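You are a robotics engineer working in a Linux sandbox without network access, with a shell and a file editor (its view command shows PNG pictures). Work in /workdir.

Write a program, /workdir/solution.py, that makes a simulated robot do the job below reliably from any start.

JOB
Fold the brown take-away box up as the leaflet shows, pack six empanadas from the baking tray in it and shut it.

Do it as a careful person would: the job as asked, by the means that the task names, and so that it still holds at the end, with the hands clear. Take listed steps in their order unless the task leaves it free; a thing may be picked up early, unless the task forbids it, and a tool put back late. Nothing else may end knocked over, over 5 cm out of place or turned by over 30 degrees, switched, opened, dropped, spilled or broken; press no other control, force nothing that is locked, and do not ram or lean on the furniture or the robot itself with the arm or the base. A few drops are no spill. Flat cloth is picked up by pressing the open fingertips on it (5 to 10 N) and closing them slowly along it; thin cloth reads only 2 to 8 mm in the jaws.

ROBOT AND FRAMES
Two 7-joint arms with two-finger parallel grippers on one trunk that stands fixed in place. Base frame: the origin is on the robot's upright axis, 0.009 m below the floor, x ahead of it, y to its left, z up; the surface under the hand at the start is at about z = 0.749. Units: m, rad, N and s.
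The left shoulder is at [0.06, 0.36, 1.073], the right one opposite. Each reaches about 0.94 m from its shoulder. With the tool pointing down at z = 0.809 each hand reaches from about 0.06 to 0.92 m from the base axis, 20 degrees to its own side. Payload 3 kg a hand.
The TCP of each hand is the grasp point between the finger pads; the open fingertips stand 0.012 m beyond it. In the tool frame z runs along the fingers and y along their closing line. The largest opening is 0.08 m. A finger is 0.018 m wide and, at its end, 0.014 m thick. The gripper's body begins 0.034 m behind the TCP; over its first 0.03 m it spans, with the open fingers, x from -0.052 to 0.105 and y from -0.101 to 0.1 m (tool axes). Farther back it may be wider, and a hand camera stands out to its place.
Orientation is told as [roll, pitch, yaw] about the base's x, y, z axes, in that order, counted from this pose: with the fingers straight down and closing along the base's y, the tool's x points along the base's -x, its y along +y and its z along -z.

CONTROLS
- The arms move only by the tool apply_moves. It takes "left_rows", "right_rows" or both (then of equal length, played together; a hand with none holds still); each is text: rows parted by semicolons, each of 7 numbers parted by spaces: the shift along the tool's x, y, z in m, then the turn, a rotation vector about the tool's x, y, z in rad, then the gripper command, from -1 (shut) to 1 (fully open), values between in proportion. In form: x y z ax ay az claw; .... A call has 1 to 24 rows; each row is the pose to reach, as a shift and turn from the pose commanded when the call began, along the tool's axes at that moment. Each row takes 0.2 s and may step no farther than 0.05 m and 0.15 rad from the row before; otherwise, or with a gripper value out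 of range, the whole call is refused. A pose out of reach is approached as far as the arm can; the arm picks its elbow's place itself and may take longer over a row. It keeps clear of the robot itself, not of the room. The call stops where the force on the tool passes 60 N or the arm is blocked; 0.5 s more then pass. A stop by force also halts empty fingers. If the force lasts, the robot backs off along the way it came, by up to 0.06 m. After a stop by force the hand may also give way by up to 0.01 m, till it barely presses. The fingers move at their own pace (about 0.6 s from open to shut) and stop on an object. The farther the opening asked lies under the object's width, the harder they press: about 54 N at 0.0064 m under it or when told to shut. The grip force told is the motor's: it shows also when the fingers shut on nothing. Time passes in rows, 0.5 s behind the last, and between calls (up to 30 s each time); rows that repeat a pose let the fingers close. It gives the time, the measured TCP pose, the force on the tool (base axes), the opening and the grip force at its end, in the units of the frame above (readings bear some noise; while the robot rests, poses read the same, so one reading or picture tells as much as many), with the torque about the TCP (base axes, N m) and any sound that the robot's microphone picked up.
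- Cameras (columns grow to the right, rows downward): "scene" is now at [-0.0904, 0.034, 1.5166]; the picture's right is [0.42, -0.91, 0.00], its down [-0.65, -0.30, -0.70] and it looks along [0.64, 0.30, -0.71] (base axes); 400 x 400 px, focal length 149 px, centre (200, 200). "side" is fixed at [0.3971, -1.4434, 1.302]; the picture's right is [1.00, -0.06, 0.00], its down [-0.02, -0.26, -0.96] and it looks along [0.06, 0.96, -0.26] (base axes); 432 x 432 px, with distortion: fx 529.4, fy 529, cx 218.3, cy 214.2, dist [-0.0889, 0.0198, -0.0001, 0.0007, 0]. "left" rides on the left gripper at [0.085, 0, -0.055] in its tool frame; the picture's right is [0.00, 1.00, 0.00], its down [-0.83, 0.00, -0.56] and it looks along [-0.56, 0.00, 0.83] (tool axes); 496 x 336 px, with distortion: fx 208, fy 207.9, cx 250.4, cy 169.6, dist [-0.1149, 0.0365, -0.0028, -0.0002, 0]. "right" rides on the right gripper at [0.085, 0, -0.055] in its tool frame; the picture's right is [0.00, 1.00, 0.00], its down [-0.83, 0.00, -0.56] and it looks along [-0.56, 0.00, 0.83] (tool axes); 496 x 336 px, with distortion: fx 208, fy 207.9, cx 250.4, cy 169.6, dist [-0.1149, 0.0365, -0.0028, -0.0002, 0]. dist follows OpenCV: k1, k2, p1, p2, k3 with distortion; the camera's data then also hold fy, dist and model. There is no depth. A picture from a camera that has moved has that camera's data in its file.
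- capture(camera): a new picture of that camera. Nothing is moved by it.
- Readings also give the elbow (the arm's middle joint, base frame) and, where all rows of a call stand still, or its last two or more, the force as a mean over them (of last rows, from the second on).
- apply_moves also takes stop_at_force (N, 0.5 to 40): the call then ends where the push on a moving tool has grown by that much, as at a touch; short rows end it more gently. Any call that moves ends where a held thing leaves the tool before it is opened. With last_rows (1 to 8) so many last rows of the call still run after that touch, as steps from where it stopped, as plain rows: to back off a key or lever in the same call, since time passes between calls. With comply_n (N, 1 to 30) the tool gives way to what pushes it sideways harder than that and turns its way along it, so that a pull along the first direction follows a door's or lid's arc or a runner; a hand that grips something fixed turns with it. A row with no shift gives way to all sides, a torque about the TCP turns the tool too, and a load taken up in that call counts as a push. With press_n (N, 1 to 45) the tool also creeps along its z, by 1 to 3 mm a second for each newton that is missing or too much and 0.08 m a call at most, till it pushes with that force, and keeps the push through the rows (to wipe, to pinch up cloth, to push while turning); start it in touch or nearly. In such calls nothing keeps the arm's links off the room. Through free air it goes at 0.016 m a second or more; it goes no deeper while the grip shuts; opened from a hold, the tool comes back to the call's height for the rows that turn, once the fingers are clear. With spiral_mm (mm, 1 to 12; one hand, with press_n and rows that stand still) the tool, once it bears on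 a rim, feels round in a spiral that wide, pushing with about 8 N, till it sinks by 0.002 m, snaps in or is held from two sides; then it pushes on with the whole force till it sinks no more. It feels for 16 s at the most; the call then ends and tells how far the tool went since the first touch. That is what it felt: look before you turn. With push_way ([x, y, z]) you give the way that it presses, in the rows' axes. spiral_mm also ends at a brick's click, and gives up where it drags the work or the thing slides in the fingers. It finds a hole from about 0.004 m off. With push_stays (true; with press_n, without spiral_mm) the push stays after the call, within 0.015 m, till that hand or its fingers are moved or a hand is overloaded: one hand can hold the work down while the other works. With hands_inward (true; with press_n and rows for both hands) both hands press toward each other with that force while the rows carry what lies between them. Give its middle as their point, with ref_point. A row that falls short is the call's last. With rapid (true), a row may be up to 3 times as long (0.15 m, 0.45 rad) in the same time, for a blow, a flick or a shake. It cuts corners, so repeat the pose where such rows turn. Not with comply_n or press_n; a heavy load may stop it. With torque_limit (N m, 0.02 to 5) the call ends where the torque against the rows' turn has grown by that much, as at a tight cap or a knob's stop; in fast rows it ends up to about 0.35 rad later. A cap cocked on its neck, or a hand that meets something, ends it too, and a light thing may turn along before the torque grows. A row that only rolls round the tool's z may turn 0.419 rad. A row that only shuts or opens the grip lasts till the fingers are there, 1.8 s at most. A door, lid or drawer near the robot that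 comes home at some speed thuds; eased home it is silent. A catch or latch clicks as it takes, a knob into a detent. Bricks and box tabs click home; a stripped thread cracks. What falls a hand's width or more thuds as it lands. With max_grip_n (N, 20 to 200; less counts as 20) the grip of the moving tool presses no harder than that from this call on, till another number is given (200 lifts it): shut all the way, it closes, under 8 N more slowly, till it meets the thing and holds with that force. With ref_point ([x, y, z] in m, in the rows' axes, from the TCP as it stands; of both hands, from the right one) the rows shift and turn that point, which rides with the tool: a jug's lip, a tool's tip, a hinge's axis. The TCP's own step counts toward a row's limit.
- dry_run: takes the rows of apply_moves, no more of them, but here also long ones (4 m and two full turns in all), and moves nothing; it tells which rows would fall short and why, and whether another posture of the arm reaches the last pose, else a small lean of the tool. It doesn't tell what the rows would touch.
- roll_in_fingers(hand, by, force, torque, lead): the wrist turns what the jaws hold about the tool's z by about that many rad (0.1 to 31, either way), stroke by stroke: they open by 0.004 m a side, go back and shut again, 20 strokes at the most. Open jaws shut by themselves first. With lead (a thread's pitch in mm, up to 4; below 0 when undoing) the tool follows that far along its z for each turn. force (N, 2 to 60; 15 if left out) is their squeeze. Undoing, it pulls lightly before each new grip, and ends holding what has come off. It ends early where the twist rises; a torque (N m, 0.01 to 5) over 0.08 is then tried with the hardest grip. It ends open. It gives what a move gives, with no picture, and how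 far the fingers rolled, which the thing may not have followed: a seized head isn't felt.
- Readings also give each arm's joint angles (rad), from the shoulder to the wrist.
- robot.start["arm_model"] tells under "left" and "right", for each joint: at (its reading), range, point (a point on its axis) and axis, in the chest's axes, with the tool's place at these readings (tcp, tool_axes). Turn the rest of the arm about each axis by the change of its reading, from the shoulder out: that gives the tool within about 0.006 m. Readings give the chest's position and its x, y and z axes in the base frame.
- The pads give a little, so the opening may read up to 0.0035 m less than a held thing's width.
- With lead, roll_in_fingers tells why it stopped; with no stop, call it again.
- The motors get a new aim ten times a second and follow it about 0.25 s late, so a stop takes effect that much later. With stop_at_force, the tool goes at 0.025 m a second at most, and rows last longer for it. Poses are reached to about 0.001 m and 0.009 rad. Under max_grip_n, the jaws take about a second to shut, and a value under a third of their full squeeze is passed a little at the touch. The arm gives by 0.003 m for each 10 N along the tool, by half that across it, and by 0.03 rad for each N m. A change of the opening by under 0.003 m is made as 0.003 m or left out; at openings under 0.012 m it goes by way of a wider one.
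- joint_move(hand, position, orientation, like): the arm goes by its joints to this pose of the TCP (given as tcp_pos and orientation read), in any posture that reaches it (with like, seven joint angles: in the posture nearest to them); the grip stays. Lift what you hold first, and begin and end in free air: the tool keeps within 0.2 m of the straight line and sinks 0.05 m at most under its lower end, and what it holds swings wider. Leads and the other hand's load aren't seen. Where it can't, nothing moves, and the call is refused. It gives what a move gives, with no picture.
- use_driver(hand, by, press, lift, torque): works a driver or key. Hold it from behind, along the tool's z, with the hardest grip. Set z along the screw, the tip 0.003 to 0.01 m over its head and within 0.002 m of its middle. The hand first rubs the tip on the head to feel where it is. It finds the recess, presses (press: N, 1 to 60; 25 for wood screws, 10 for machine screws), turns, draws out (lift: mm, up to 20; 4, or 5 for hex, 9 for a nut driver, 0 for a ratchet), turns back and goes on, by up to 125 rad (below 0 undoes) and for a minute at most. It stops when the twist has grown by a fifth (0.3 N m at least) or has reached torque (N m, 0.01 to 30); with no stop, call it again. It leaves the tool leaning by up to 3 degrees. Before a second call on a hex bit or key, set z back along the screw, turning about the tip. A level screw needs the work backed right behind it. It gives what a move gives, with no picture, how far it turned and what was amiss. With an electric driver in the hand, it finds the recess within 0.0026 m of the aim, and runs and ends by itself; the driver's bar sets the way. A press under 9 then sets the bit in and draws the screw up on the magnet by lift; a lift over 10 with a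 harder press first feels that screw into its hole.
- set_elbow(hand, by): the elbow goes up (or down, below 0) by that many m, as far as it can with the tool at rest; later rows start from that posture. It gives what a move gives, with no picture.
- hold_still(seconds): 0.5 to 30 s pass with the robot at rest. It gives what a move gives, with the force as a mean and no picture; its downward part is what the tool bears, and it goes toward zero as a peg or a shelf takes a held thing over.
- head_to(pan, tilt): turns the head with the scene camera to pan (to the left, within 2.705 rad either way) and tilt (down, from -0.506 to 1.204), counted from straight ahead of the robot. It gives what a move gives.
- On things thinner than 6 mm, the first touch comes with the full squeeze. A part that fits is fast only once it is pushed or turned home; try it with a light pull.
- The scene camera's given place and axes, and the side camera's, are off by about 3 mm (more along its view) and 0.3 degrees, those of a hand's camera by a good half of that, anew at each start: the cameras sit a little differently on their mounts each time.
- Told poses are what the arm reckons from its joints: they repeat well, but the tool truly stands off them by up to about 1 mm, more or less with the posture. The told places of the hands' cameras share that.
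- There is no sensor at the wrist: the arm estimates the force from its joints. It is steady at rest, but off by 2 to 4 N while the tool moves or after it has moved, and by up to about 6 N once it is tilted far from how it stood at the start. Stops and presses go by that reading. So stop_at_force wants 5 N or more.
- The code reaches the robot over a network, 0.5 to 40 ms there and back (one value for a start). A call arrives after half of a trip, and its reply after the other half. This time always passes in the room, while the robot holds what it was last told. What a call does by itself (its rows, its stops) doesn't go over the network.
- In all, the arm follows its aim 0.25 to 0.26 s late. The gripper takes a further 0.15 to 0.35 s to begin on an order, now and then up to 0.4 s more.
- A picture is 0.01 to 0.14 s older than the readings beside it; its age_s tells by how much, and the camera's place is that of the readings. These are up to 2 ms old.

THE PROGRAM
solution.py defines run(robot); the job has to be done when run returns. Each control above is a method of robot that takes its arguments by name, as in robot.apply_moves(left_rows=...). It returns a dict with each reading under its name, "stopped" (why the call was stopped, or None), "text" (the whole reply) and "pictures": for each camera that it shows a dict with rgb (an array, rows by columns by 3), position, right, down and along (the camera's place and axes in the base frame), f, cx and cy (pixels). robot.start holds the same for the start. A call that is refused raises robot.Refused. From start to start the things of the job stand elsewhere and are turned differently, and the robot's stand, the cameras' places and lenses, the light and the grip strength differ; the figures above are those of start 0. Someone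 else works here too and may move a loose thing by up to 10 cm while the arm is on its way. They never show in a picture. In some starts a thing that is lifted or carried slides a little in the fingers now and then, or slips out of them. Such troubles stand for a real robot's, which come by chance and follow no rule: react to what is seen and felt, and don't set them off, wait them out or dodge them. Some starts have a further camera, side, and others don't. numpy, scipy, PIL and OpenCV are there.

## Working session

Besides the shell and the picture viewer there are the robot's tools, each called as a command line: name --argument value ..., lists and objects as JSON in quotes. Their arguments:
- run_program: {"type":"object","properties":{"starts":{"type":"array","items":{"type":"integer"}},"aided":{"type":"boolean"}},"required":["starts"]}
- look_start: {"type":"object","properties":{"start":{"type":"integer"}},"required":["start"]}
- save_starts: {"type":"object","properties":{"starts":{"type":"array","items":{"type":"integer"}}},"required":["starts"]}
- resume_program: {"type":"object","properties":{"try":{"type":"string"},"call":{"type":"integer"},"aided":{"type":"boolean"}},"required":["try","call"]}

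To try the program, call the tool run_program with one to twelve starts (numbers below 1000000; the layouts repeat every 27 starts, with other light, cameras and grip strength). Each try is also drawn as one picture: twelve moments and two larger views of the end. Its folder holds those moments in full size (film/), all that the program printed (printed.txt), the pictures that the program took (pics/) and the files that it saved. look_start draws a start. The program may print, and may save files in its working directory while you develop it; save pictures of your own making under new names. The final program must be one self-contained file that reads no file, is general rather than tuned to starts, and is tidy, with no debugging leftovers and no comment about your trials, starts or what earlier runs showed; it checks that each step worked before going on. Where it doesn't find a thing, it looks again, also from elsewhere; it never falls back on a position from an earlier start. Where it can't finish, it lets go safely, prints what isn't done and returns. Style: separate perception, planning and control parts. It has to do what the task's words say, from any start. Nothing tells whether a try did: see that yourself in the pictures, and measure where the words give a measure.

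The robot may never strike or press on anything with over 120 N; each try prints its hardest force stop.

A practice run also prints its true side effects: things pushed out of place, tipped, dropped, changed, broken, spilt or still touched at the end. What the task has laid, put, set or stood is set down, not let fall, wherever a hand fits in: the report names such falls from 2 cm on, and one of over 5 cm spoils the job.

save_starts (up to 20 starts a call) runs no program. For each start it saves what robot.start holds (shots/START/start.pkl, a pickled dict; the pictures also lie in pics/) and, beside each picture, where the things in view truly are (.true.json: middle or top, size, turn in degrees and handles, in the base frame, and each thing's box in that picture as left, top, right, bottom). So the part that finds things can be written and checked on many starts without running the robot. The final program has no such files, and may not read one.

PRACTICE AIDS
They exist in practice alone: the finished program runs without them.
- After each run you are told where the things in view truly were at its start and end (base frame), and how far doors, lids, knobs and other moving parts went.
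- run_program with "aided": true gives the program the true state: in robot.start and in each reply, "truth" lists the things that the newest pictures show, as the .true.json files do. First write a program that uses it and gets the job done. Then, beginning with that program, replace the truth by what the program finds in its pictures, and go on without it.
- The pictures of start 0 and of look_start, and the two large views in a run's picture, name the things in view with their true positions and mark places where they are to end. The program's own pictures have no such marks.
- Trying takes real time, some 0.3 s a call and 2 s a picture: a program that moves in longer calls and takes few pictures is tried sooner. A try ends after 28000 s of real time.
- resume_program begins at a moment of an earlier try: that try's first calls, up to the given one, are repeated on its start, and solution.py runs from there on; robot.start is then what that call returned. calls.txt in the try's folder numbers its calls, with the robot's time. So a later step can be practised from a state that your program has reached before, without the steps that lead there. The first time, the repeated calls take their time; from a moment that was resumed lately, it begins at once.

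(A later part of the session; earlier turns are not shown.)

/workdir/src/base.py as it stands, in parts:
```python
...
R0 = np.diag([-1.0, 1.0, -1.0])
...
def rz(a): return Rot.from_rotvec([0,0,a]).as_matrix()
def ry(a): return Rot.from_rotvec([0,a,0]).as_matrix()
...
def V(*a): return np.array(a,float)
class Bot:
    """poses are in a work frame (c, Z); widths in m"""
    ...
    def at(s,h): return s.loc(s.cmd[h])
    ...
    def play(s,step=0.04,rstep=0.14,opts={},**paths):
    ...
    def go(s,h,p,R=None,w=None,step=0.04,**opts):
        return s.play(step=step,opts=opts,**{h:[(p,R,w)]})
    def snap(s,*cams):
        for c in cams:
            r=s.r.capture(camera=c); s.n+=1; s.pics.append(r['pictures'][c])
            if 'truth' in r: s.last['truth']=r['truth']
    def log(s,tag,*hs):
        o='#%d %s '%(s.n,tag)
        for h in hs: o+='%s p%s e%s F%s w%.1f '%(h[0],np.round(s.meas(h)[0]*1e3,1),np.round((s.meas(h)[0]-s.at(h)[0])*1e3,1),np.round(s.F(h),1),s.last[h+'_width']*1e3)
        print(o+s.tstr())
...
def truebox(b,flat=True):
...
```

View /workdir/v/a.png

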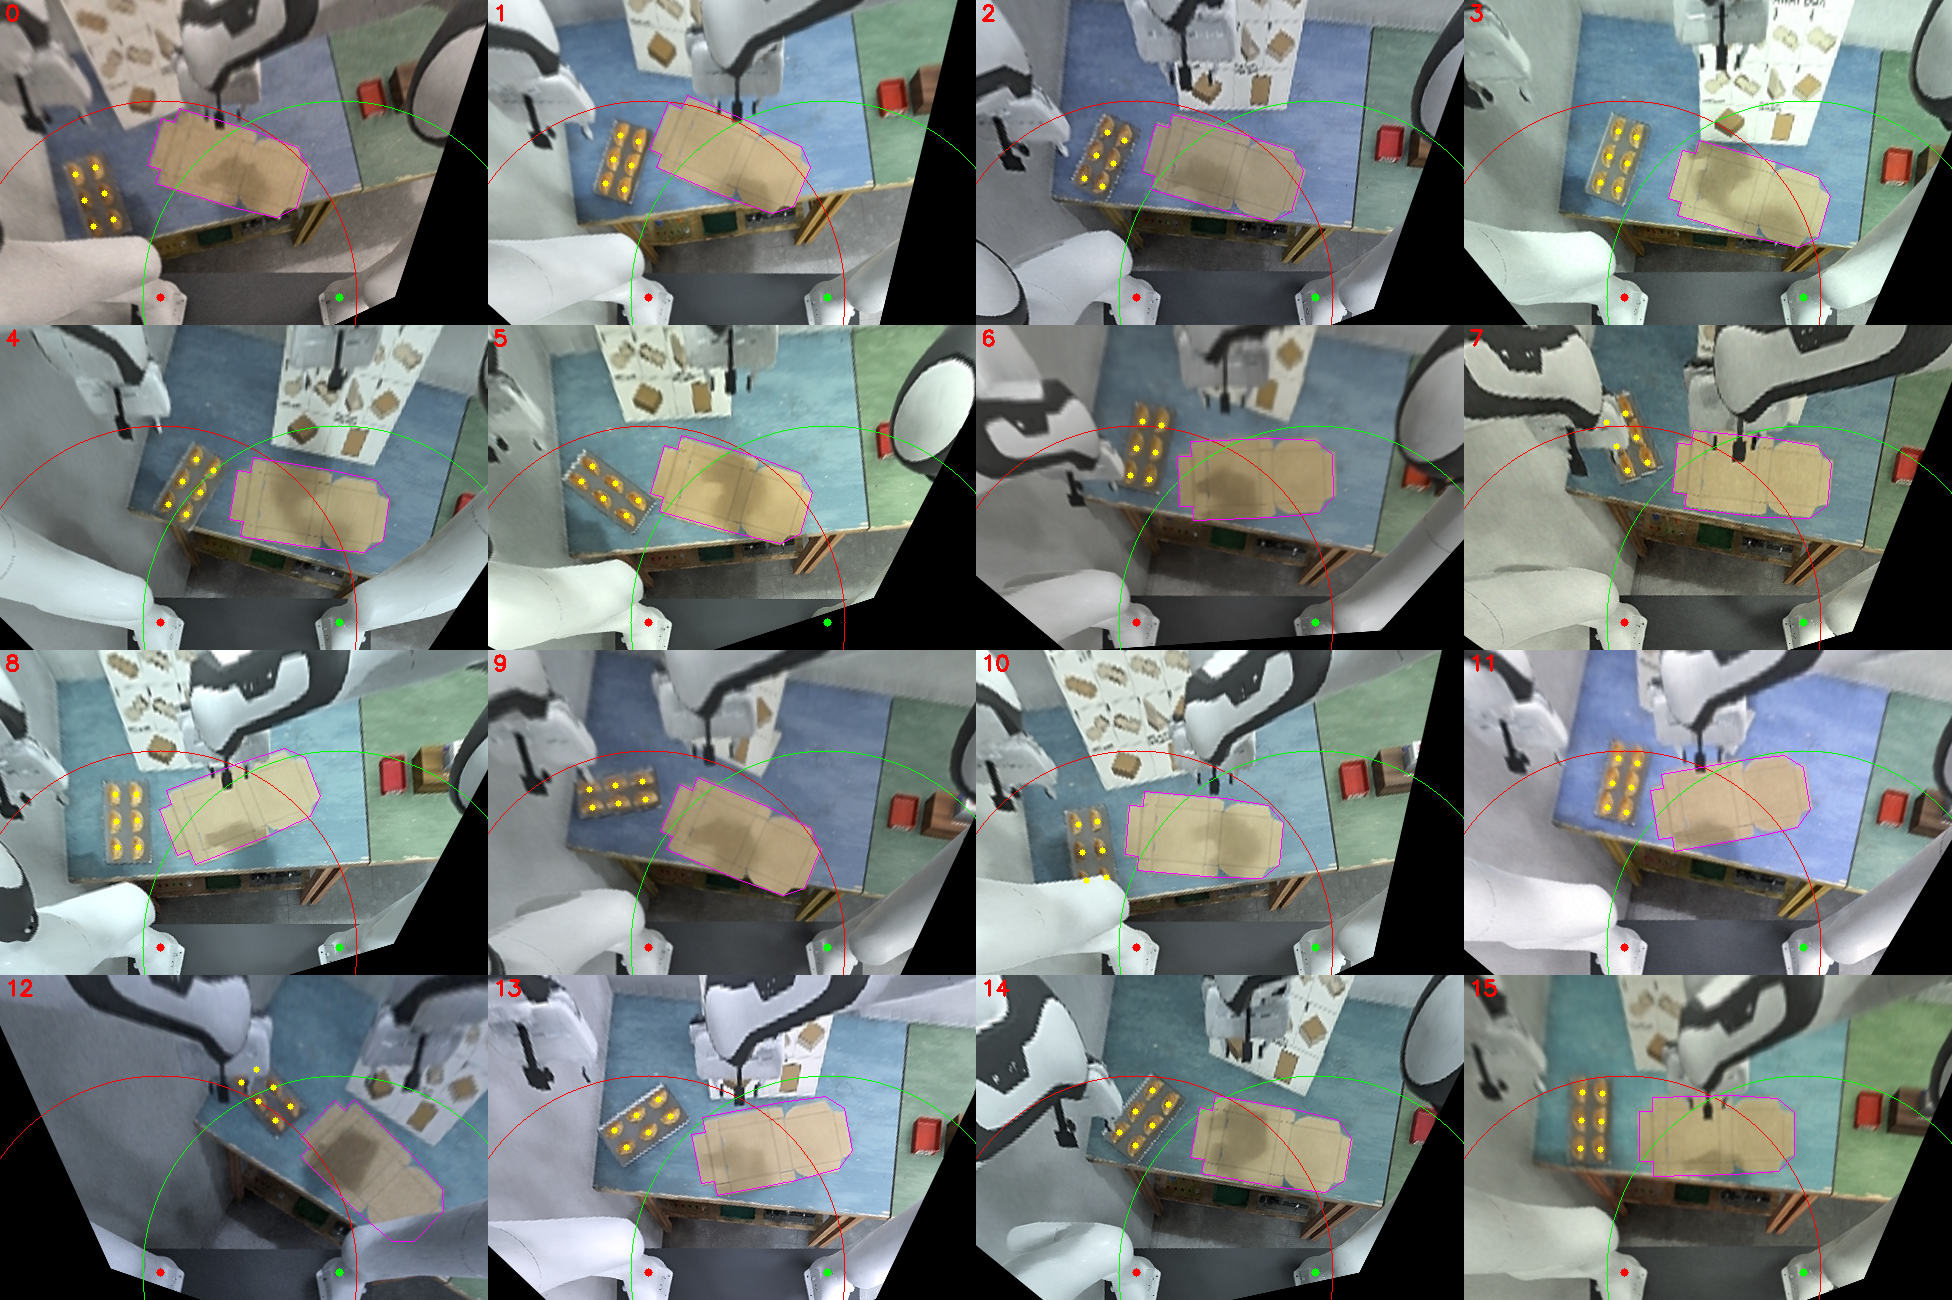

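```bash
cd /workdir; cat src/base.py > solution.py; cat >> solution.py <<'E'
def lift(b,h,hinge,out,L,yaw,pitch=0,squeeze=0.005,press=0.012,amax=30,a_in=0.012,dw=0.0):
    truebox(b)
    u=V(np.cos(out),np.sin(out),0); ax=np.cross(V(0,0,1),-u)   # +turn about ax lifts the outer finger
    R1=rz(yaw)@R0
    R1=R1@ry(pitch)
    s=np.sign(R1[:,1]@-u)
    def pose(phi,w,ua,pr):
        R=Rot.from_rotvec(ax*phi).as_matrix()@R1
        return (V(*hinge,0.0024-pr)-u*ua-R@V(-0.009*np.sign(pitch),s*(w/2+0.002),0.012),R,w)
    w0=L+a_in+0.008
    ua=a_in+0.004+0.002
    b.play(**{h:[(b.at(h)[0]*[1,1,0]+[0,0,0.12],),pose(-1.5*D,w0,ua,-0.1),pose(-1.5*D,w0,ua,-0.006)]})
    b.play(step=0.003,**{h:[pose(-1.5*D,w0,ua,press)]}); b.log('press',h)
    w1=L+a_in-squeeze
    p,R,w=pose(-1.5*D,w0,ua,press)
    b.play(**{h:[(p,R,w1)]*3}); b.log('close %.0f'%b.last[h+'_grip_force'],h)
    ua-=(w0-w1)/2
    for rng in ((3,6,10),(15,20),(25,amax)):
        b.play(rstep=0.1,**{h:[pose(a*D,w1-dw*(a>12),ua,press) for a in rng]}); b.log('tilt%d %.0f'%(rng[-1],b.last[h+'_grip_force']),h)
    b.snap(h)
    p,R,w=pose(amax*D,w1,ua,-0.06)
    b.play(**{h:[(p+u*0.01,R,w1+0.01)]}); b.log('off')
def run(robot):
    b=Bot(robot)
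    b.c=V(0.554,-0.0455,0.7487); b.Z=rz(10.7*D)
    b.go('left',b.at('left')[0]+[-0.1,0,0.05])
    lift(b,'right',(-0.106,0),np.pi,0.052,90*D)
    lift(b,'right',(-0.1025,-0.275),np.pi,0.0435,90*D,pitch=-20*D,a_in=0.015)
    lift(b,'right',(0,-0.361),-np.pi/2,0.0445,0,squeeze=0.003,press=0.015,a_in=0.015,dw=0.004)
E
```

```text
(no output)
```

run_program --starts '[13]' --aided true

```text
start 13: the program ran to its end; ended at 36 s after 25 calls; force stops 1, the hardest at 65 N; side effects: none; picture: runs/015_start13/film.png
truly, at the start (base frame, m): brown take-away box middle [0.554, -0.045, 0.75], turned -169.0 degrees; empanada middle [0.682, 0.27, 0.764], turned 123.0 degrees; brown take-away box inside top [0.554, -0.047, 0.751], turned -169.0 degrees; empanada middle [0.628, 0.495, 0.764], turned 129.0 degrees; empanada middle [0.558, 0.446, 0.764], turned 122.0 degrees; empanada middle [0.752, 0.319, 0.764], turned 128.0 degrees; empanada middle [0.62, 0.358, 0.764], turned 127.0 degrees; empanada middle [0.69, 0.407, 0.764], turned 120.0 degrees; brown take-away box front wall middle [0.529, 0.084, 0.75], turned to -0.0 degrees (shut 90.0, open 0.0); brown take-away box right side middle [0.424, -0.07, 0.75], turned to 0.0 degrees (shut 90.0, open 0.0); brown take-away box right front ear middle [0.399, 0.06, 0.75], turned to -0.0 degrees (shut 90.0, open 0.0); brown take-away box wall top middle [0.524, 0.113, 0.75], turned to -0.0 degrees (shut 90.0, open 0.0); brown take-away box inner wall middle [0.518, 0.141, 0.75], turned to -0.0 degrees (shut 90.0, open 0.0); brown take-away box left side middle [0.684, -0.021, 0.75], turned to 0.0 degrees (shut 90.0, open 0.0); brown take-away box back wall middle [0.578, -0.175, 0.75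], turned to -0.0 degrees (shut 90.0, open 0.0); brown take-away box left front ear middle [0.659, 0.109, 0.75], turned to -0.0 degrees (shut 90.0, open 0.0)
truly, at the end (base frame, m): brown take-away box middle [0.558, -0.046, 0.75], turned -169.0 degrees; empanada middle [0.682, 0.27, 0.764], turned 123.0 degrees; brown take-away box inside top [0.558, -0.047, 0.751], turned -169.0 degrees; empanada middle [0.628, 0.495, 0.764], turned 129.0 degrees; empanada middle [0.558, 0.446, 0.764], turned 122.0 degrees; empanada middle [0.752, 0.319, 0.764], turned 128.0 degrees; empanada middle [0.62, 0.358, 0.764], turned 127.0 degrees; empanada middle [0.69, 0.407, 0.764], turned 120.0 degrees; brown take-away box lid flap middle [0.633, -0.42, 0.756], turned to 16.9 degrees (shut 90.0, open 0.0); brown take-away box lid middle [0.609, -0.3, 0.75], turned to 0.0 degrees (shut 90.0, open 0.0); brown take-away box right lid wing middle [0.489, -0.328, 0.75], turned to 0.6 degrees (shut 90.0, open 0.0); brown take-away box left lid wing middle [0.731, -0.28, 0.75], turned to 0.1 degrees (shut 90.0, open 0.0); brown take-away box back wall middle [0.584, -0.175, 0.75], turned to -0.0 degrees (shut 90.0, open 0.0); brown take-away box right back ear middle [0.454, -0.2, 0.754], turned to 0.1 degrees (shut 90.0, open 0.0); brown take-away box left back ear middle [0.714, -0.149, 0.75], turned to 0.0 degrees (shut 90.0, open 0.0); scrap tray middle [0.605, -0.747, 0.761], turned -96.0 degrees
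truly, parts that move: brown take-away box front wall turns from 90 (shut) to 0 (open) degrees: -0 at the start, -0 to 0.1 on the way, 0.1 at the end; brown take-away box right side turns from 90 (shut) to 0 (open) degrees: 0 at the start, 0 to 24.6 on the way, 8.2 at the end; brown take-away box right front ear turns from 90 (shut) to 0 (open) degrees: -0 at the start, -0 to -0 on the way, 0 at the end; brown take-away box wall top turns from 90 (shut) to 0 (open) degrees: -0 at the start, -0 to -0 on the way, 0 at the end; brown take-away box inner wall turns from 90 (shut) to 0 (open) degrees: -0 at the start, -0 to -0 on the way, 0 at the end; brown take-away box left side turns from 90 (shut) to 0 (open) degrees: 0 at the start, 0 to 0 on the way, 0 at the end; brown take-away box back wall turns from 90 (shut) to 0 (open) degrees: -0 at the start, -0 to -0 on the way, -0 at the end; brown take-away box left front ear turns from 90 (shut) to 0 (open) degrees: -0 at the start, -0 to -0 on the way, -0 at the end
#3 press r p[-125.8   -0.1   13.2] e[ 0.5 -0.1 11.8] F[-8.  -7.3 32.8] w72.0 box[0 0 1] y-169 t0
#4 close 13 r p[-124.1    1.2   13.3] e[ 2.2  1.2 11.9] F[-3.5 -3.6 29.7] w61.4 box[4 0 1] y-170 t0
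#5 tilt10 9 r p[-120.7    1.2   18.6] e[ 2.7  1.2 10.9] F[-6.  -0.2 25.5] w60.6 box[5 0 1] y-170 t0 RS=11
#6 tilt20 3 r p[-116.5    1.2   25. ] e[ 3.5  1.2 12.6] F[-6.4 -1.9 28.3] w59.5 box[6 1 1] y-170 t0 RS=25
#7 tilt30 0 r p[-110.6    1.3   30.5] e[ 5.1  1.3 14. ] F[-3.6 -1.7 35. ] w57.1 RS=8
#9 off box[ 0 -1  1] y-169 t0
#11 press r p[-116.3 -270.9   15.3] e[ 0.8 -0.3 11.5] F[-7.6  4.4 32.5] w66.1 box[1 0 1] y-169 t0
   #12 stopped in row 1 (right hand): the force on the tool passed its limit at 65 N (the readings are from after the stop); the commanded pose is now the measured one
#12 close 0 r p[-113.7 -273.2   15.9] e[0. 0. 0.] F[ 2.2 -0.7  3. ] w53.0 box[5 1 1] y-168 t0 RLW=1
#13 tilt10 0 r p[-110.9 -273.    20. ] e[ 2.9 -2.4 10.5] F[-3.6  0.3 31. ] w52.5 
#14 tilt20 0 r p[-106.6 -272.8   25.9] e[ 3.5 -2.2 12.2] F[-5.3  0.3 32.8] w51.7 box[6 1 1] y-168 t0
#15 tilt30 0 r p[-101.7 -273.    30.8] e[ 4.  -2.4 13.6] F[-5.   0.5 40. ] w51.0 
#17 off box[4 0 1] y-169 t0
#19 press r p[  -0.5 -376.3   13.4] e[-0.5 -0.3 14.9] F[-10.7   5.2  36.3] w67.0 box[ 0 -1  1] y-169 t0
#20 close 10 r p[   0.9 -376.5   13.2] e[ 0.9 -0.5 14.7] F[-8.7  4.3 34.5] w57.8 box[0 0 1] y-169 t0
#21 tilt10 7 r p[   1.3 -374.2   18.3] e[ 1.3 -1.  13.8] F[-5.9 -1.4 29.3] w57.3 box[ 1 -1  1] y-169 t0 LF=13
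#22 tilt20 17 r p[   1.5 -369.9   24.6] e[ 1.5 -2.  16.3] F[-5.1 -5.9 35.3] w55.4 box[1 0 1] y-169 t0 LF=28
#23 tilt30 0 r p[   1.9 -363.8   28.8] e[ 1.9  0.2 16.9] F[-5.  -5.1 47.1] w50.6 box[ 1 -1  1] y-169 t0 LF=17
#25 off box[ 0 -2  1] y-169 t0
```

```bash
cd /workdir; ls; echo ------; cat src/base.py; echo ------; cat src/cam.py; echo -----; cat tools/c.py; ls runs
```

```text
pics
runs
shots
solution.py
src
start0
tools
v
------
import numpy as np, cv2, pickle, time
from scipy.spatial.transform import Rotation as Rot, Slerp
np.set_printoptions(precision=4,suppress=True,linewidth=200)
R0 = np.diag([-1.0, 1.0, -1.0])
D=np.pi/180
def ori2R(o): return Rot.from_euler('xyz', o).as_matrix() @ R0
def R2ori(R): return Rot.from_matrix(R @ R0).as_euler('xyz')
def rz(a): return Rot.from_rotvec([0,0,a]).as_matrix()
def ry(a): return Rot.from_rotvec([0,a,0]).as_matrix()
def rx(a): return Rot.from_rotvec([a,0,0]).as_matrix()
def V(*a): return np.array(a,float)
class Bot:
    """poses are in a work frame (c, Z); widths in m"""
    def __init__(s, robot):
        s.r=robot; s.last=robot.start; s.cmd={}; s.w={}; s.c=np.zeros(3); s.Z=np.eye(3); s.n=0; s.pics=[]; s.ang={}
        for h in ('left','right'):
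            s.sync(h); s.w[h]=min(0.08,max(0,s.last[h+'_width']))
    def measb(s,h): return np.array(s.last[h+'_tcp_pos']), ori2R(s.last[h+'_orientation'])
    def loc(s,pr): return s.Z.T@(pr[0]-s.c), s.Z.T@pr[1]
    def meas(s,h): return s.loc(s.measb(h))
    def at(s,h): return s.loc(s.cmd[h])
    def F(s,h): return s.Z.T@np.array(s.last[h+'_wrist_force'])
    def sync(s,h): s.cmd[h]=s.measb(h)
    def play(s,step=0.04,rstep=0.14,opts={},**paths):
        n=len(next(iter(paths.values()))); seq={h:[] for h in paths}
        cur={h:(*s.cmd[h],s.w[h]) for h in paths}
        for i in range(n):
            nxt={}; m=1
            for h,P in paths.items():
                p,R,w=(list(P[i])+[None,None])[:3]
                p=cur[h][0] if p is None else s.c+s.Z@np.array(p,float); R=cur[h][1] if R is None else s.Z@R; w=cur[h][2] if w is None else w
                rv=Rot.from_matrix(cur[h][1].T@R).as_rotvec(); nxt[h]=(p,R,w,rv)
                m=max(m,int(np.ceil(max(np.linalg.norm(p-cur[h][0])/step,np.linalg.norm(rv)/rstep))))
            for h in paths:
                p,R,w,rv=nxt[h]; p0,Ra,w0=cur[h]
                seq[h]+=[(p0+(p-p0)*k/m,Ra@Rot.from_rotvec(rv*k/m).as_matrix(),w) for k in range(1,m+1)]
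                cur[h]=(p,R,w)
        N=len(next(iter(seq.values())))
        for i in range(0,N,24):
            kw={}
            for h in paths:
                a,A=s.cmd[h]
                kw[h+'_rows']=';'.join(' '.join('%.5f'%v for v in [*(A.T@(q-a)),*Rot.from_matrix(A.T@Q).as_rotvec(),np.clip(w/0.04-1,-1,1)]) for q,Q,w in seq[h][i:i+24])
            s.last=s.r.apply_moves(**kw,**opts); s.n+=1
            for h in paths:
                q,Q,w=seq[h][i:i+24][-1]; s.cmd[h]=(q,Q); s.w[h]=w
            std=('time','chest','head','stops so','hardest')+tuple(h+k for h in ('left','right') for k in ('_tcp','_ori','_wrist_force:','_moment','_width','_grip','_joint','_elbow','_mean',' joints allow'))
            extra=[l for l in s.last['text'].split('\n') if not l.startswith(std)]
            if extra: print('   #%d'%s.n,' / '.join(extra).replace('the force on the tool changed by as much as was asked; the commanded pose now lies on the row','touch')[:260])
            for h in paths:
                e=np.linalg.norm(s.measb(h)[0]-s.cmd[h][0])
                if not s.last['stopped'] and 'press_n' not in opts and e>0.004+np.linalg.norm(s.F(h))*0.0007:
                    s.log('SHORT',h); raise SystemExit
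            if s.last['stopped'] or 'press_n' in opts:
                for h in paths: s.sync(h)
            if s.last['stopped']: break
        return s.last
    def go(s,h,p,R=None,w=None,step=0.04,**opts):
        return s.play(step=step,opts=opts,**{h:[(p,R,w)]})
    def snap(s,*cams):
        for c in cams:
            r=s.r.capture(camera=c); s.n+=1; s.pics.append(r['pictures'][c])
            if 'truth' in r: s.last['truth']=r['truth']
    def log(s,tag,*hs):
        o='#%d %s '%(s.n,tag)
        for h in hs: o+='%s p%s e%s F%s w%.1f '%(h[0],np.round(s.meas(h)[0]*1e3,1),np.round((s.meas(h)[0]-s.at(h)[0])*1e3,1),np.round(s.F(h),1),s.last[h+'_width']*1e3)
        print(o+s.tstr())
    def tstr(s):
        o=[]
        for t in s.last.get('truth',[]):
            if t['name']=='brown take-away box':
                v='box%s y%.0f t%s'%(np.round(s.Z.T@(np.array(t['centre'])-s.c)*1e3).astype(int),t['yaw'],t['tilt'])
                if s.ang.get('box')!=v: o.append(v)
                s.ang['box']=v
            if 'now' in t:
                n=''.join(x[0] for x in t['name'][20:].split()).upper()
                if abs(s.ang.get(n,0)-t['now'])>0.5: o.append('%s=%.0f'%(n,t['now']))
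                s.ang[n]=t['now']
        return ' '.join(o)
def boxframe(truth):
    b=[t for t in truth if t['name']=='brown take-away box'][0]
    return np.array(b['centre']), rz(np.radians(b['yaw']+180))
TIP=V(0,0,0.012)
def tip(p,R,off=TIP): return np.array(p,float)-R@off
PIV={'right side':(-0.106,0),'left side':(0.106,0),'back wall':(0,-0.1057),'front wall':(0,0.1056)}
PIVF={'lid':(0,-0.158),'lid flap':(0,-0.361),'right lid wing':(-0.1025,-0.2597),'left lid wing':(0.1025,-0.2597)}
def truebox(b,flat=True):
    A=[];B=[]
    for t in b.last['truth']:
        n=t['name'][20:]
        if t['name']=='brown take-away box': A.append((0,0));B.append(t['centre'][:2]); y0=(t['yaw']+180)*D
        P=PIV.get(n) or (flat and PIVF.get(n))
        if P: A.append(P);B.append(t['pivot'][:2])
    A=np.array(A);B=np.array(B); a=A-A.mean(0);c=B-B.mean(0)
    w=0.01
    y=np.arctan2((a[:,0]*c[:,1]-a[:,1]*c[:,0]).sum()+w*np.sin(y0),(a*c).sum()+w*np.cos(y0))
    b.Z=rz(y); b.c=np.r_[B.mean(0)-b.Z[:2,:2]@A.mean(0),b.c[2]]
------
def cam_axes(p): return np.array([p['right'],p['down'],p['along']],float)
def project(p,X):
    X=np.asarray(X,float); q=(X-np.asarray(p['position']))@cam_axes(p).T
    z=np.maximum(q[...,2],1e-6); x=q[...,0]/z; y=q[...,1]/z
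    k1,k2,p1,p2,k3=p.get('dist',np.zeros(5))
    r2=x*x+y*y; d=1+r2*(k1+r2*(k2+r2*k3))
    u=x*d+2*p1*x*y+p2*(r2+2*x*x); v=y*d+p1*(r2+2*y*y)+2*p2*x*y
    return np.stack([u*p['f']+p['cx'],v*p.get('fy',p['f'])+p['cy']],-1)
-----
import sys; sys.path.insert(0,'/workdir/src')
exec(open('/workdir/src/base.py').read()); exec(open('/workdir/src/cam.py').read())
np.set_printoptions(precision=4,suppress=True,linewidth=200)
003_start3
004_start13
005_start13
006_start13
007_start13
008_start13
009_start13
010_start13
011_start13
012_start13
013_start13
014_start13
015_start13
```

View /workdir/start0/pics/000_scene.png

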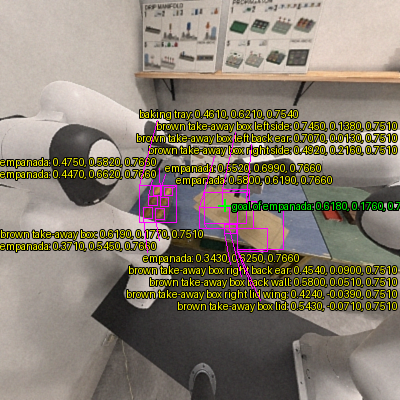

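```bash
cd /workdir; ls v | head -80; cat tools/lay.py; cat shots/13/pics/000_scene.true.json | head -c 5000; ls runs/015_start13; cat solution.py | tail -60
```

```text
a.png
b.png
ov_left0.png
ov_left1.png
ov_left2.png
ov_right0.png
ov_right1.png
ov_right2.png
ov_scene0.png
ov_scene1.png
ov_scene2.png
ov_side0.png
ov_side1.png
ov_side2.png
exec(open('/workdir/tools/c.py').read())
import json
s=0.004
xs=np.arange(1.25,-0.05,-s); ys=np.arange(1.0,-0.95,-s)
Y,X=np.meshgrid(ys,xs)
ims=[]
px=lambda x,y:(int((ys[0]-y)/s),int((xs[0]-x)/s))
for k in range(27):
    d=pickle.load(open(f'/workdir/shots/{k}/start.pkl','rb'))
    T=json.load(open(f'/workdir/shots/{k}/pics/000_scene.true.json'))['things']
    c,Z=boxframe(T)
    W=np.stack([X,Y,0*X+c[2]],-1)
    p=d['pictures']['side']
    uv=project(p,W).astype(np.float32)-0.5
    im=cv2.remap(p['rgb'],uv[...,0],uv[...,1],cv2.INTER_LINEAR)[:,:,::-1].copy()
    p=d['pictures']['scene']
    uv=project(p,W).astype(np.float32)-0.5
    im=cv2.remap(p['rgb'],uv[...,0],uv[...,1],cv2.INTER_LINEAR)[:,:,::-1].copy()
    for y,col in ((0.36,(0,0,255)),(-0.36,(0,255,0))):
        cv2.circle(im,px(0.06,y),int(0.79/s),col,1); cv2.circle(im,px(0.06,y),4,col,-1)
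    o=np.array([[.158,.16],[.1,.16],[.1,.215],[-.1,.215],[-.1,.16],[-.158,.16],[-.158,-.16],[-.146,-.34],[-.085,-.405],[.085,-.405],[.146,-.34],[.158,-.16]])@Z[:2,:2].T+c[:2]
    cv2.polylines(im,[np.array([px(*q) for q in o])],True,(255,0,255),1)
    for t in T:
        if t['name']=='empanada': cv2.circle(im,px(*t['centre'][:2]),3,(0,255,255),-1)
    cv2.putText(im,str(k),(5,20),0,0.7,(0,0,255),2)
    ims.append(im)
ims.append(ims[0]*0)
cv2.imwrite('/workdir/v/a.png',np.vstack([np.hstack(ims[r*4:r*4+4]) for r in range(4)]))
cv2.imwrite('/workdir/v/b.png',np.vstack([np.hstack(ims[r*4:r*4+4]) for r in range(4,7)]))
{"time_s": 0.0, "things": [{"name": "brown take-away box", "centre": [0.554, -0.045, 0.75], "size": [0.212, 0.211, 0.002], "yaw": -169.0, "tilt": 0, "foot_top_z": [0.748, 0.751], "box": [212, 198, 257, 229]}, {"name": "empanada", "centre": [0.682, 0.27, 0.764], "size": [0.083, 0.042, 0.022], "yaw": 123.0, "tilt": 0, "foot_top_z": [0.753, 0.775], "box": [174, 184, 188, 190]}, {"name": "brown take-away box inside", "top": [0.554, -0.047, 0.751], "size": [0.186, 0.176], "yaw": -169.0}, {"name": "empanada", "centre": [0.628, 0.495, 0.764], "size": [0.083, 0.042, 0.022], "yaw": 129.0, "tilt": 0, "foot_top_z": [0.753, 0.775], "box": [134, 185, 149, 192]}, {"name": "empanada", "centre": [0.558, 0.446, 0.764], "size": [0.083, 0.042, 0.022], "yaw": 122.0, "tilt": 0, "foot_top_z": [0.753, 0.775], "box": [138, 194, 153, 202]}, {"name": "empanada", "centre": [0.752, 0.319, 0.764], "size": [0.083, 0.042, 0.022], "yaw": 128.0, "tilt": 0, "foot_top_z": [0.753, 0.775], "box": [169, 175, 182, 182]}, {"name": "empanada", "centre": [0.62, 0.358, 0.764], "size": [0.083, 0.042, 0.022], "yaw": 127.0, "tilt": 0, "foot_top_z": [0.753, 0.775], "box": [156, 189, 171, 196]}, {"name": "empanada",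 "centre": [0.69, 0.407, 0.764], "size": [0.083, 0.042, 0.022], "yaw": 120.0, "tilt": 0, "foot_top_z": [0.753, 0.775], "box": [153, 180, 166, 187]}, {"name": "brown take-away box front wall", "centre": [0.529, 0.084, 0.75], "moves": "turns", "axis": [0.98, 0.19, 0.0], "pivot": [0.534, 0.058, 0.75], "now": -0.0, "shut_open": [90.0, 0.0], "box": [203, 198, 214, 230]}, {"name": "brown take-away box right side", "centre": [0.424, -0.07, 0.75], "moves": "turns", "axis": [-0.19, 0.98, 0.0], "pivot": [0.449, -0.065, 0.75], "now": 0.0, "shut_open": [90.0, 0.0], "box": [215, 229, 259, 239]}, {"name": "brown take-away box right front ear", "centre": [0.399, 0.06, 0.75], "handles": [[0.399, 0.083, 0.75]], "moves": "turns", "axis": [0.98, 0.19, 0.0], "pivot": [0.404, 0.031, 0.75], "now": -0.0, "shut_open": [90.0, 0.0], "box": [203, 230, 215, 238]}, {"name": "brown take-away box wall top", "centre": [0.524, 0.113, 0.75], "moves": "turns", "axis": [0.98, 0.19, 0.0], "pivot": [0.524, 0.11, 0.75], "now": -0.0, "shut_open": [90.0, 0.0], "box": [202, 198, 204, 229]}, {"name": "brown take-away box inner wall", "centre": [0.518, 0.141, 0.75], "handles": [[0.515, 0.159, 0.75]], "moves": "turns", "axis": [0.98, 0.19, 0.0], "pivot": [0.523, 0.116, 0.75], "now": -0.0, "shut_open": [90.0, 0.0], "box": [192, 198, 202, 229]}, {"name": "brown take-away box left side", "centre": [0.684, -0.021, 0.75], "moves": "turns", "axis": [0.19, -0.98, 0.0], "pivot": [0.658, -0.025, 0.75], "now": 0.0, "shut_open": [90.0, 0.0], "box": [212, 191, 249, 198]}, {"name": "brown take-away box back wall", "centre": [0.578, -0.175, 0.75], "moves": "turns", "axis": [-0.98, -0.19, 0.0], "pivot": [0.574, -0.149, 0.75], "now": -0.0, "shut_open": [90.0, 0.0], "box": [249, 198, 268, 229]}, {"name": "brown take-away box left front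 ear", "centre": [0.659, 0.109, 0.75], "handles": [[0.645, 0.129, 0.75]], "moves": "turns", "axis": [0.98, 0.19, 0.0], "pivot": [0.665, 0.08, 0.75], "now": -0.0, "shut_open": [90.0, 0.0], "box": [202, 192, 213, 198]}]}calls.txt
film
film.png
pics
printed.txt
solution.py
        print(o+s.tstr())
    def tstr(s):
        o=[]
        for t in s.last.get('truth',[]):
            if t['name']=='brown take-away box':
                v='box%s y%.0f t%s'%(np.round(s.Z.T@(np.array(t['centre'])-s.c)*1e3).astype(int),t['yaw'],t['tilt'])
                if s.ang.get('box')!=v: o.append(v)
                s.ang['box']=v
            if 'now' in t:
                n=''.join(x[0] for x in t['name'][20:].split()).upper()
                if abs(s.ang.get(n,0)-t['now'])>0.5: o.append('%s=%.0f'%(n,t['now']))
                s.ang[n]=t['now']
        return ' '.join(o)
def boxframe(truth):
    b=[t for t in truth if t['name']=='brown take-away box'][0]
    return np.array(b['centre']), rz(np.radians(b['yaw']+180))
TIP=V(0,0,0.012)
def tip(p,R,off=TIP): return np.array(p,float)-R@off
PIV={'right side':(-0.106,0),'left side':(0.106,0),'back wall':(0,-0.1057),'front wall':(0,0.1056)}
PIVF={'lid':(0,-0.158),'lid flap':(0,-0.361),'right lid wing':(-0.1025,-0.2597),'left lid wing':(0.1025,-0.2597)}
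def truebox(b,flat=True):
    A=[];B=[]
    for t in b.last['truth']:
        n=t['name'][20:]
        if t['name']=='brown take-away box': A.append((0,0));B.append(t['centre'][:2]); y0=(t['yaw']+180)*D
        P=PIV.get(n) or (flat and PIVF.get(n))
        if P: A.append(P);B.append(t['pivot'][:2])
    A=np.array(A);B=np.array(B); a=A-A.mean(0);c=B-B.mean(0)
    w=0.01
    y=np.arctan2((a[:,0]*c[:,1]-a[:,1]*c[:,0]).sum()+w*np.sin(y0),(a*c).sum()+w*np.cos(y0))
    b.Z=rz(y); b.c=np.r_[B.mean(0)-b.Z[:2,:2]@A.mean(0),b.c[2]]
def lift(b,h,hinge,out,L,yaw,pitch=0,squeeze=0.005,press=0.012,amax=30,a_in=0.012,dw=0.0):
    truebox(b)
    u=V(np.cos(out),np.sin(out),0); ax=np.cross(V(0,0,1),-u)   # +turn about ax lifts the outer finger
    R1=rz(yaw)@R0
    R1=R1@ry(pitch)
    s=np.sign(R1[:,1]@-u)
    def pose(phi,w,ua,pr):
        R=Rot.from_rotvec(ax*phi).as_matrix()@R1
        return (V(*hinge,0.0024-pr)-u*ua-R@V(-0.009*np.sign(pitch),s*(w/2+0.002),0.012),R,w)
    w0=L+a_in+0.008
    ua=a_in+0.004+0.002
    b.play(**{h:[(b.at(h)[0]*[1,1,0]+[0,0,0.12],),pose(-1.5*D,w0,ua,-0.1),pose(-1.5*D,w0,ua,-0.006)]})
    b.play(step=0.003,**{h:[pose(-1.5*D,w0,ua,press)]}); b.log('press',h)
    w1=L+a_in-squeeze
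    p,R,w=pose(-1.5*D,w0,ua,press)
    b.play(**{h:[(p,R,w1)]*3}); b.log('close %.0f'%b.last[h+'_grip_force'],h)
    ua-=(w0-w1)/2
    for rng in ((3,6,10),(15,20),(25,amax)):
        b.play(rstep=0.1,**{h:[pose(a*D,w1-dw*(a>12),ua,press) for a in rng]}); b.log('tilt%d %.0f'%(rng[-1],b.last[h+'_grip_force']),h)
    b.snap(h)
    p,R,w=pose(amax*D,w1,ua,-0.06)
    b.play(**{h:[(p+u*0.01,R,w1+0.01)]}); b.log('off')
def run(robot):
    b=Bot(robot)
    b.c=V(0.554,-0.0455,0.7487); b.Z=rz(10.7*D)
    b.go('left',b.at('left')[0]+[-0.1,0,0.05])
    lift(b,'right',(-0.106,0),np.pi,0.052,90*D)
    lift(b,'right',(-0.1025,-0.275),np.pi,0.0435,90*D,pitch=-20*D,a_in=0.015)
    lift(b,'right',(0,-0.361),-np.pi/2,0.0445,0,squeeze=0.003,press=0.015,a_in=0.015,dw=0.004)
```

```bash
cd /workdir; python tools/lay.py; ls runs/003_start3 runs/003_start3/pics | head -40; cat runs/003_start3/solution.py | tail -40
```

```text
runs/003_start3:
calls.txt
film
film.png
leaf.pkl
pics
printed.txt
solution.py

runs/003_start3/pics:
000_left.json
000_left.png
000_right.json
000_right.png
000_scene.json
000_scene.png
000_side.json
000_side.png
002_right.json
002_right.png
004_right.json
004_right.png
006_right.json
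006_right.png
009_right.json
009_right.png
011_right.json
011_right.png
013_right.json
013_right.png
015_right.json
015_right.png
017_right.json
017_right.png
020_right.json
020_right.png
def rx(a): return Rot.from_rotvec([a,0,0]).as_matrix()
class Bot:
    def __init__(s, robot):
        s.r=robot; s.last=robot.start; s.cmd={}; s.grip={}
        for h in ('left','right'):
            s.sync(h); s.grip[h]=min(1,s.last[h+'_width']/0.04-1)
    def meas(s,h): return np.array(s.last[h+'_tcp_pos']), ori2R(s.last[h+'_orientation'])
    def sync(s,h): s.cmd[h]=s.meas(h)
    def go(s,h,p,R=None,g=None,step=0.04,**kw):
        p0,Ra=s.cmd[h]
        if R is None: R=Ra
        if g is None: g=s.grip[h]
        p=np.array(p,float)
        rv=Rot.from_matrix(Ra.T@R).as_rotvec()
        n=max(1,int(np.ceil(max(np.linalg.norm(p-p0)/step,np.linalg.norm(rv)/0.14))))
        poses=[(p0+(p-p0)*k/n,Ra@Rot.from_rotvec(rv*k/n).as_matrix()) for k in range(1,n+1)]
        for i in range(0,n,24):
            a,A=s.cmd[h]
            rows=';'.join(' '.join('%.5f'%v for v in [*(A.T@(q-a)),*Rot.from_matrix(A.T@Q).as_rotvec(),g]) for q,Q in poses[i:i+24])
            s.last=s.r.apply_moves(**{h+'_rows':rows},**kw)
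            s.cmd[h]=poses[i:i+24][-1]; s.grip[h]=g
            if s.last['stopped']:
                print('stopped',s.last['stopped']); s.sync(h); break
        return s.last
def run(robot):
    b=Bot(robot); pics=[]
    c=np.array([0.771,-0.163,0.875]); Z=rz(np.radians(-3))
    R=Z@ry(-0.36)@R0
    n=Z@np.array([-0.82,0,0.57]); up=Z@np.array([0.57,0,0.82]); side=Z@np.array([0,1,0])
    first=True
    for d,u,v in [(0.25,0.04,0),(0.16,0.1,0.12),(0.16,0.1,0),(0.16,0.1,-0.12),(0.16,0.03,-0.12),(0.16,0.03,0),(0.16,0.03,0.12),(0.17,-0.05,0.08),(0.17,-0.05,-0.08)]:
        cam=c+n*d+up*u+side*v
        p=cam-R@np.array([0.085,0,-0.055])
        r=b.go('right',p,R)
        if first: print(r['text']); print(r.keys(), r['pictures'].keys()); first=False
        r=robot.capture(camera='right'); pics.append(r['pictures']['right'])
    print(r['text'], r.keys())
    print(r.get('truth'))
    pickle.dump(pics,open('leaf.pkl','wb'))
    print([a for a in dir(robot) if not a.startswith('_')])
```

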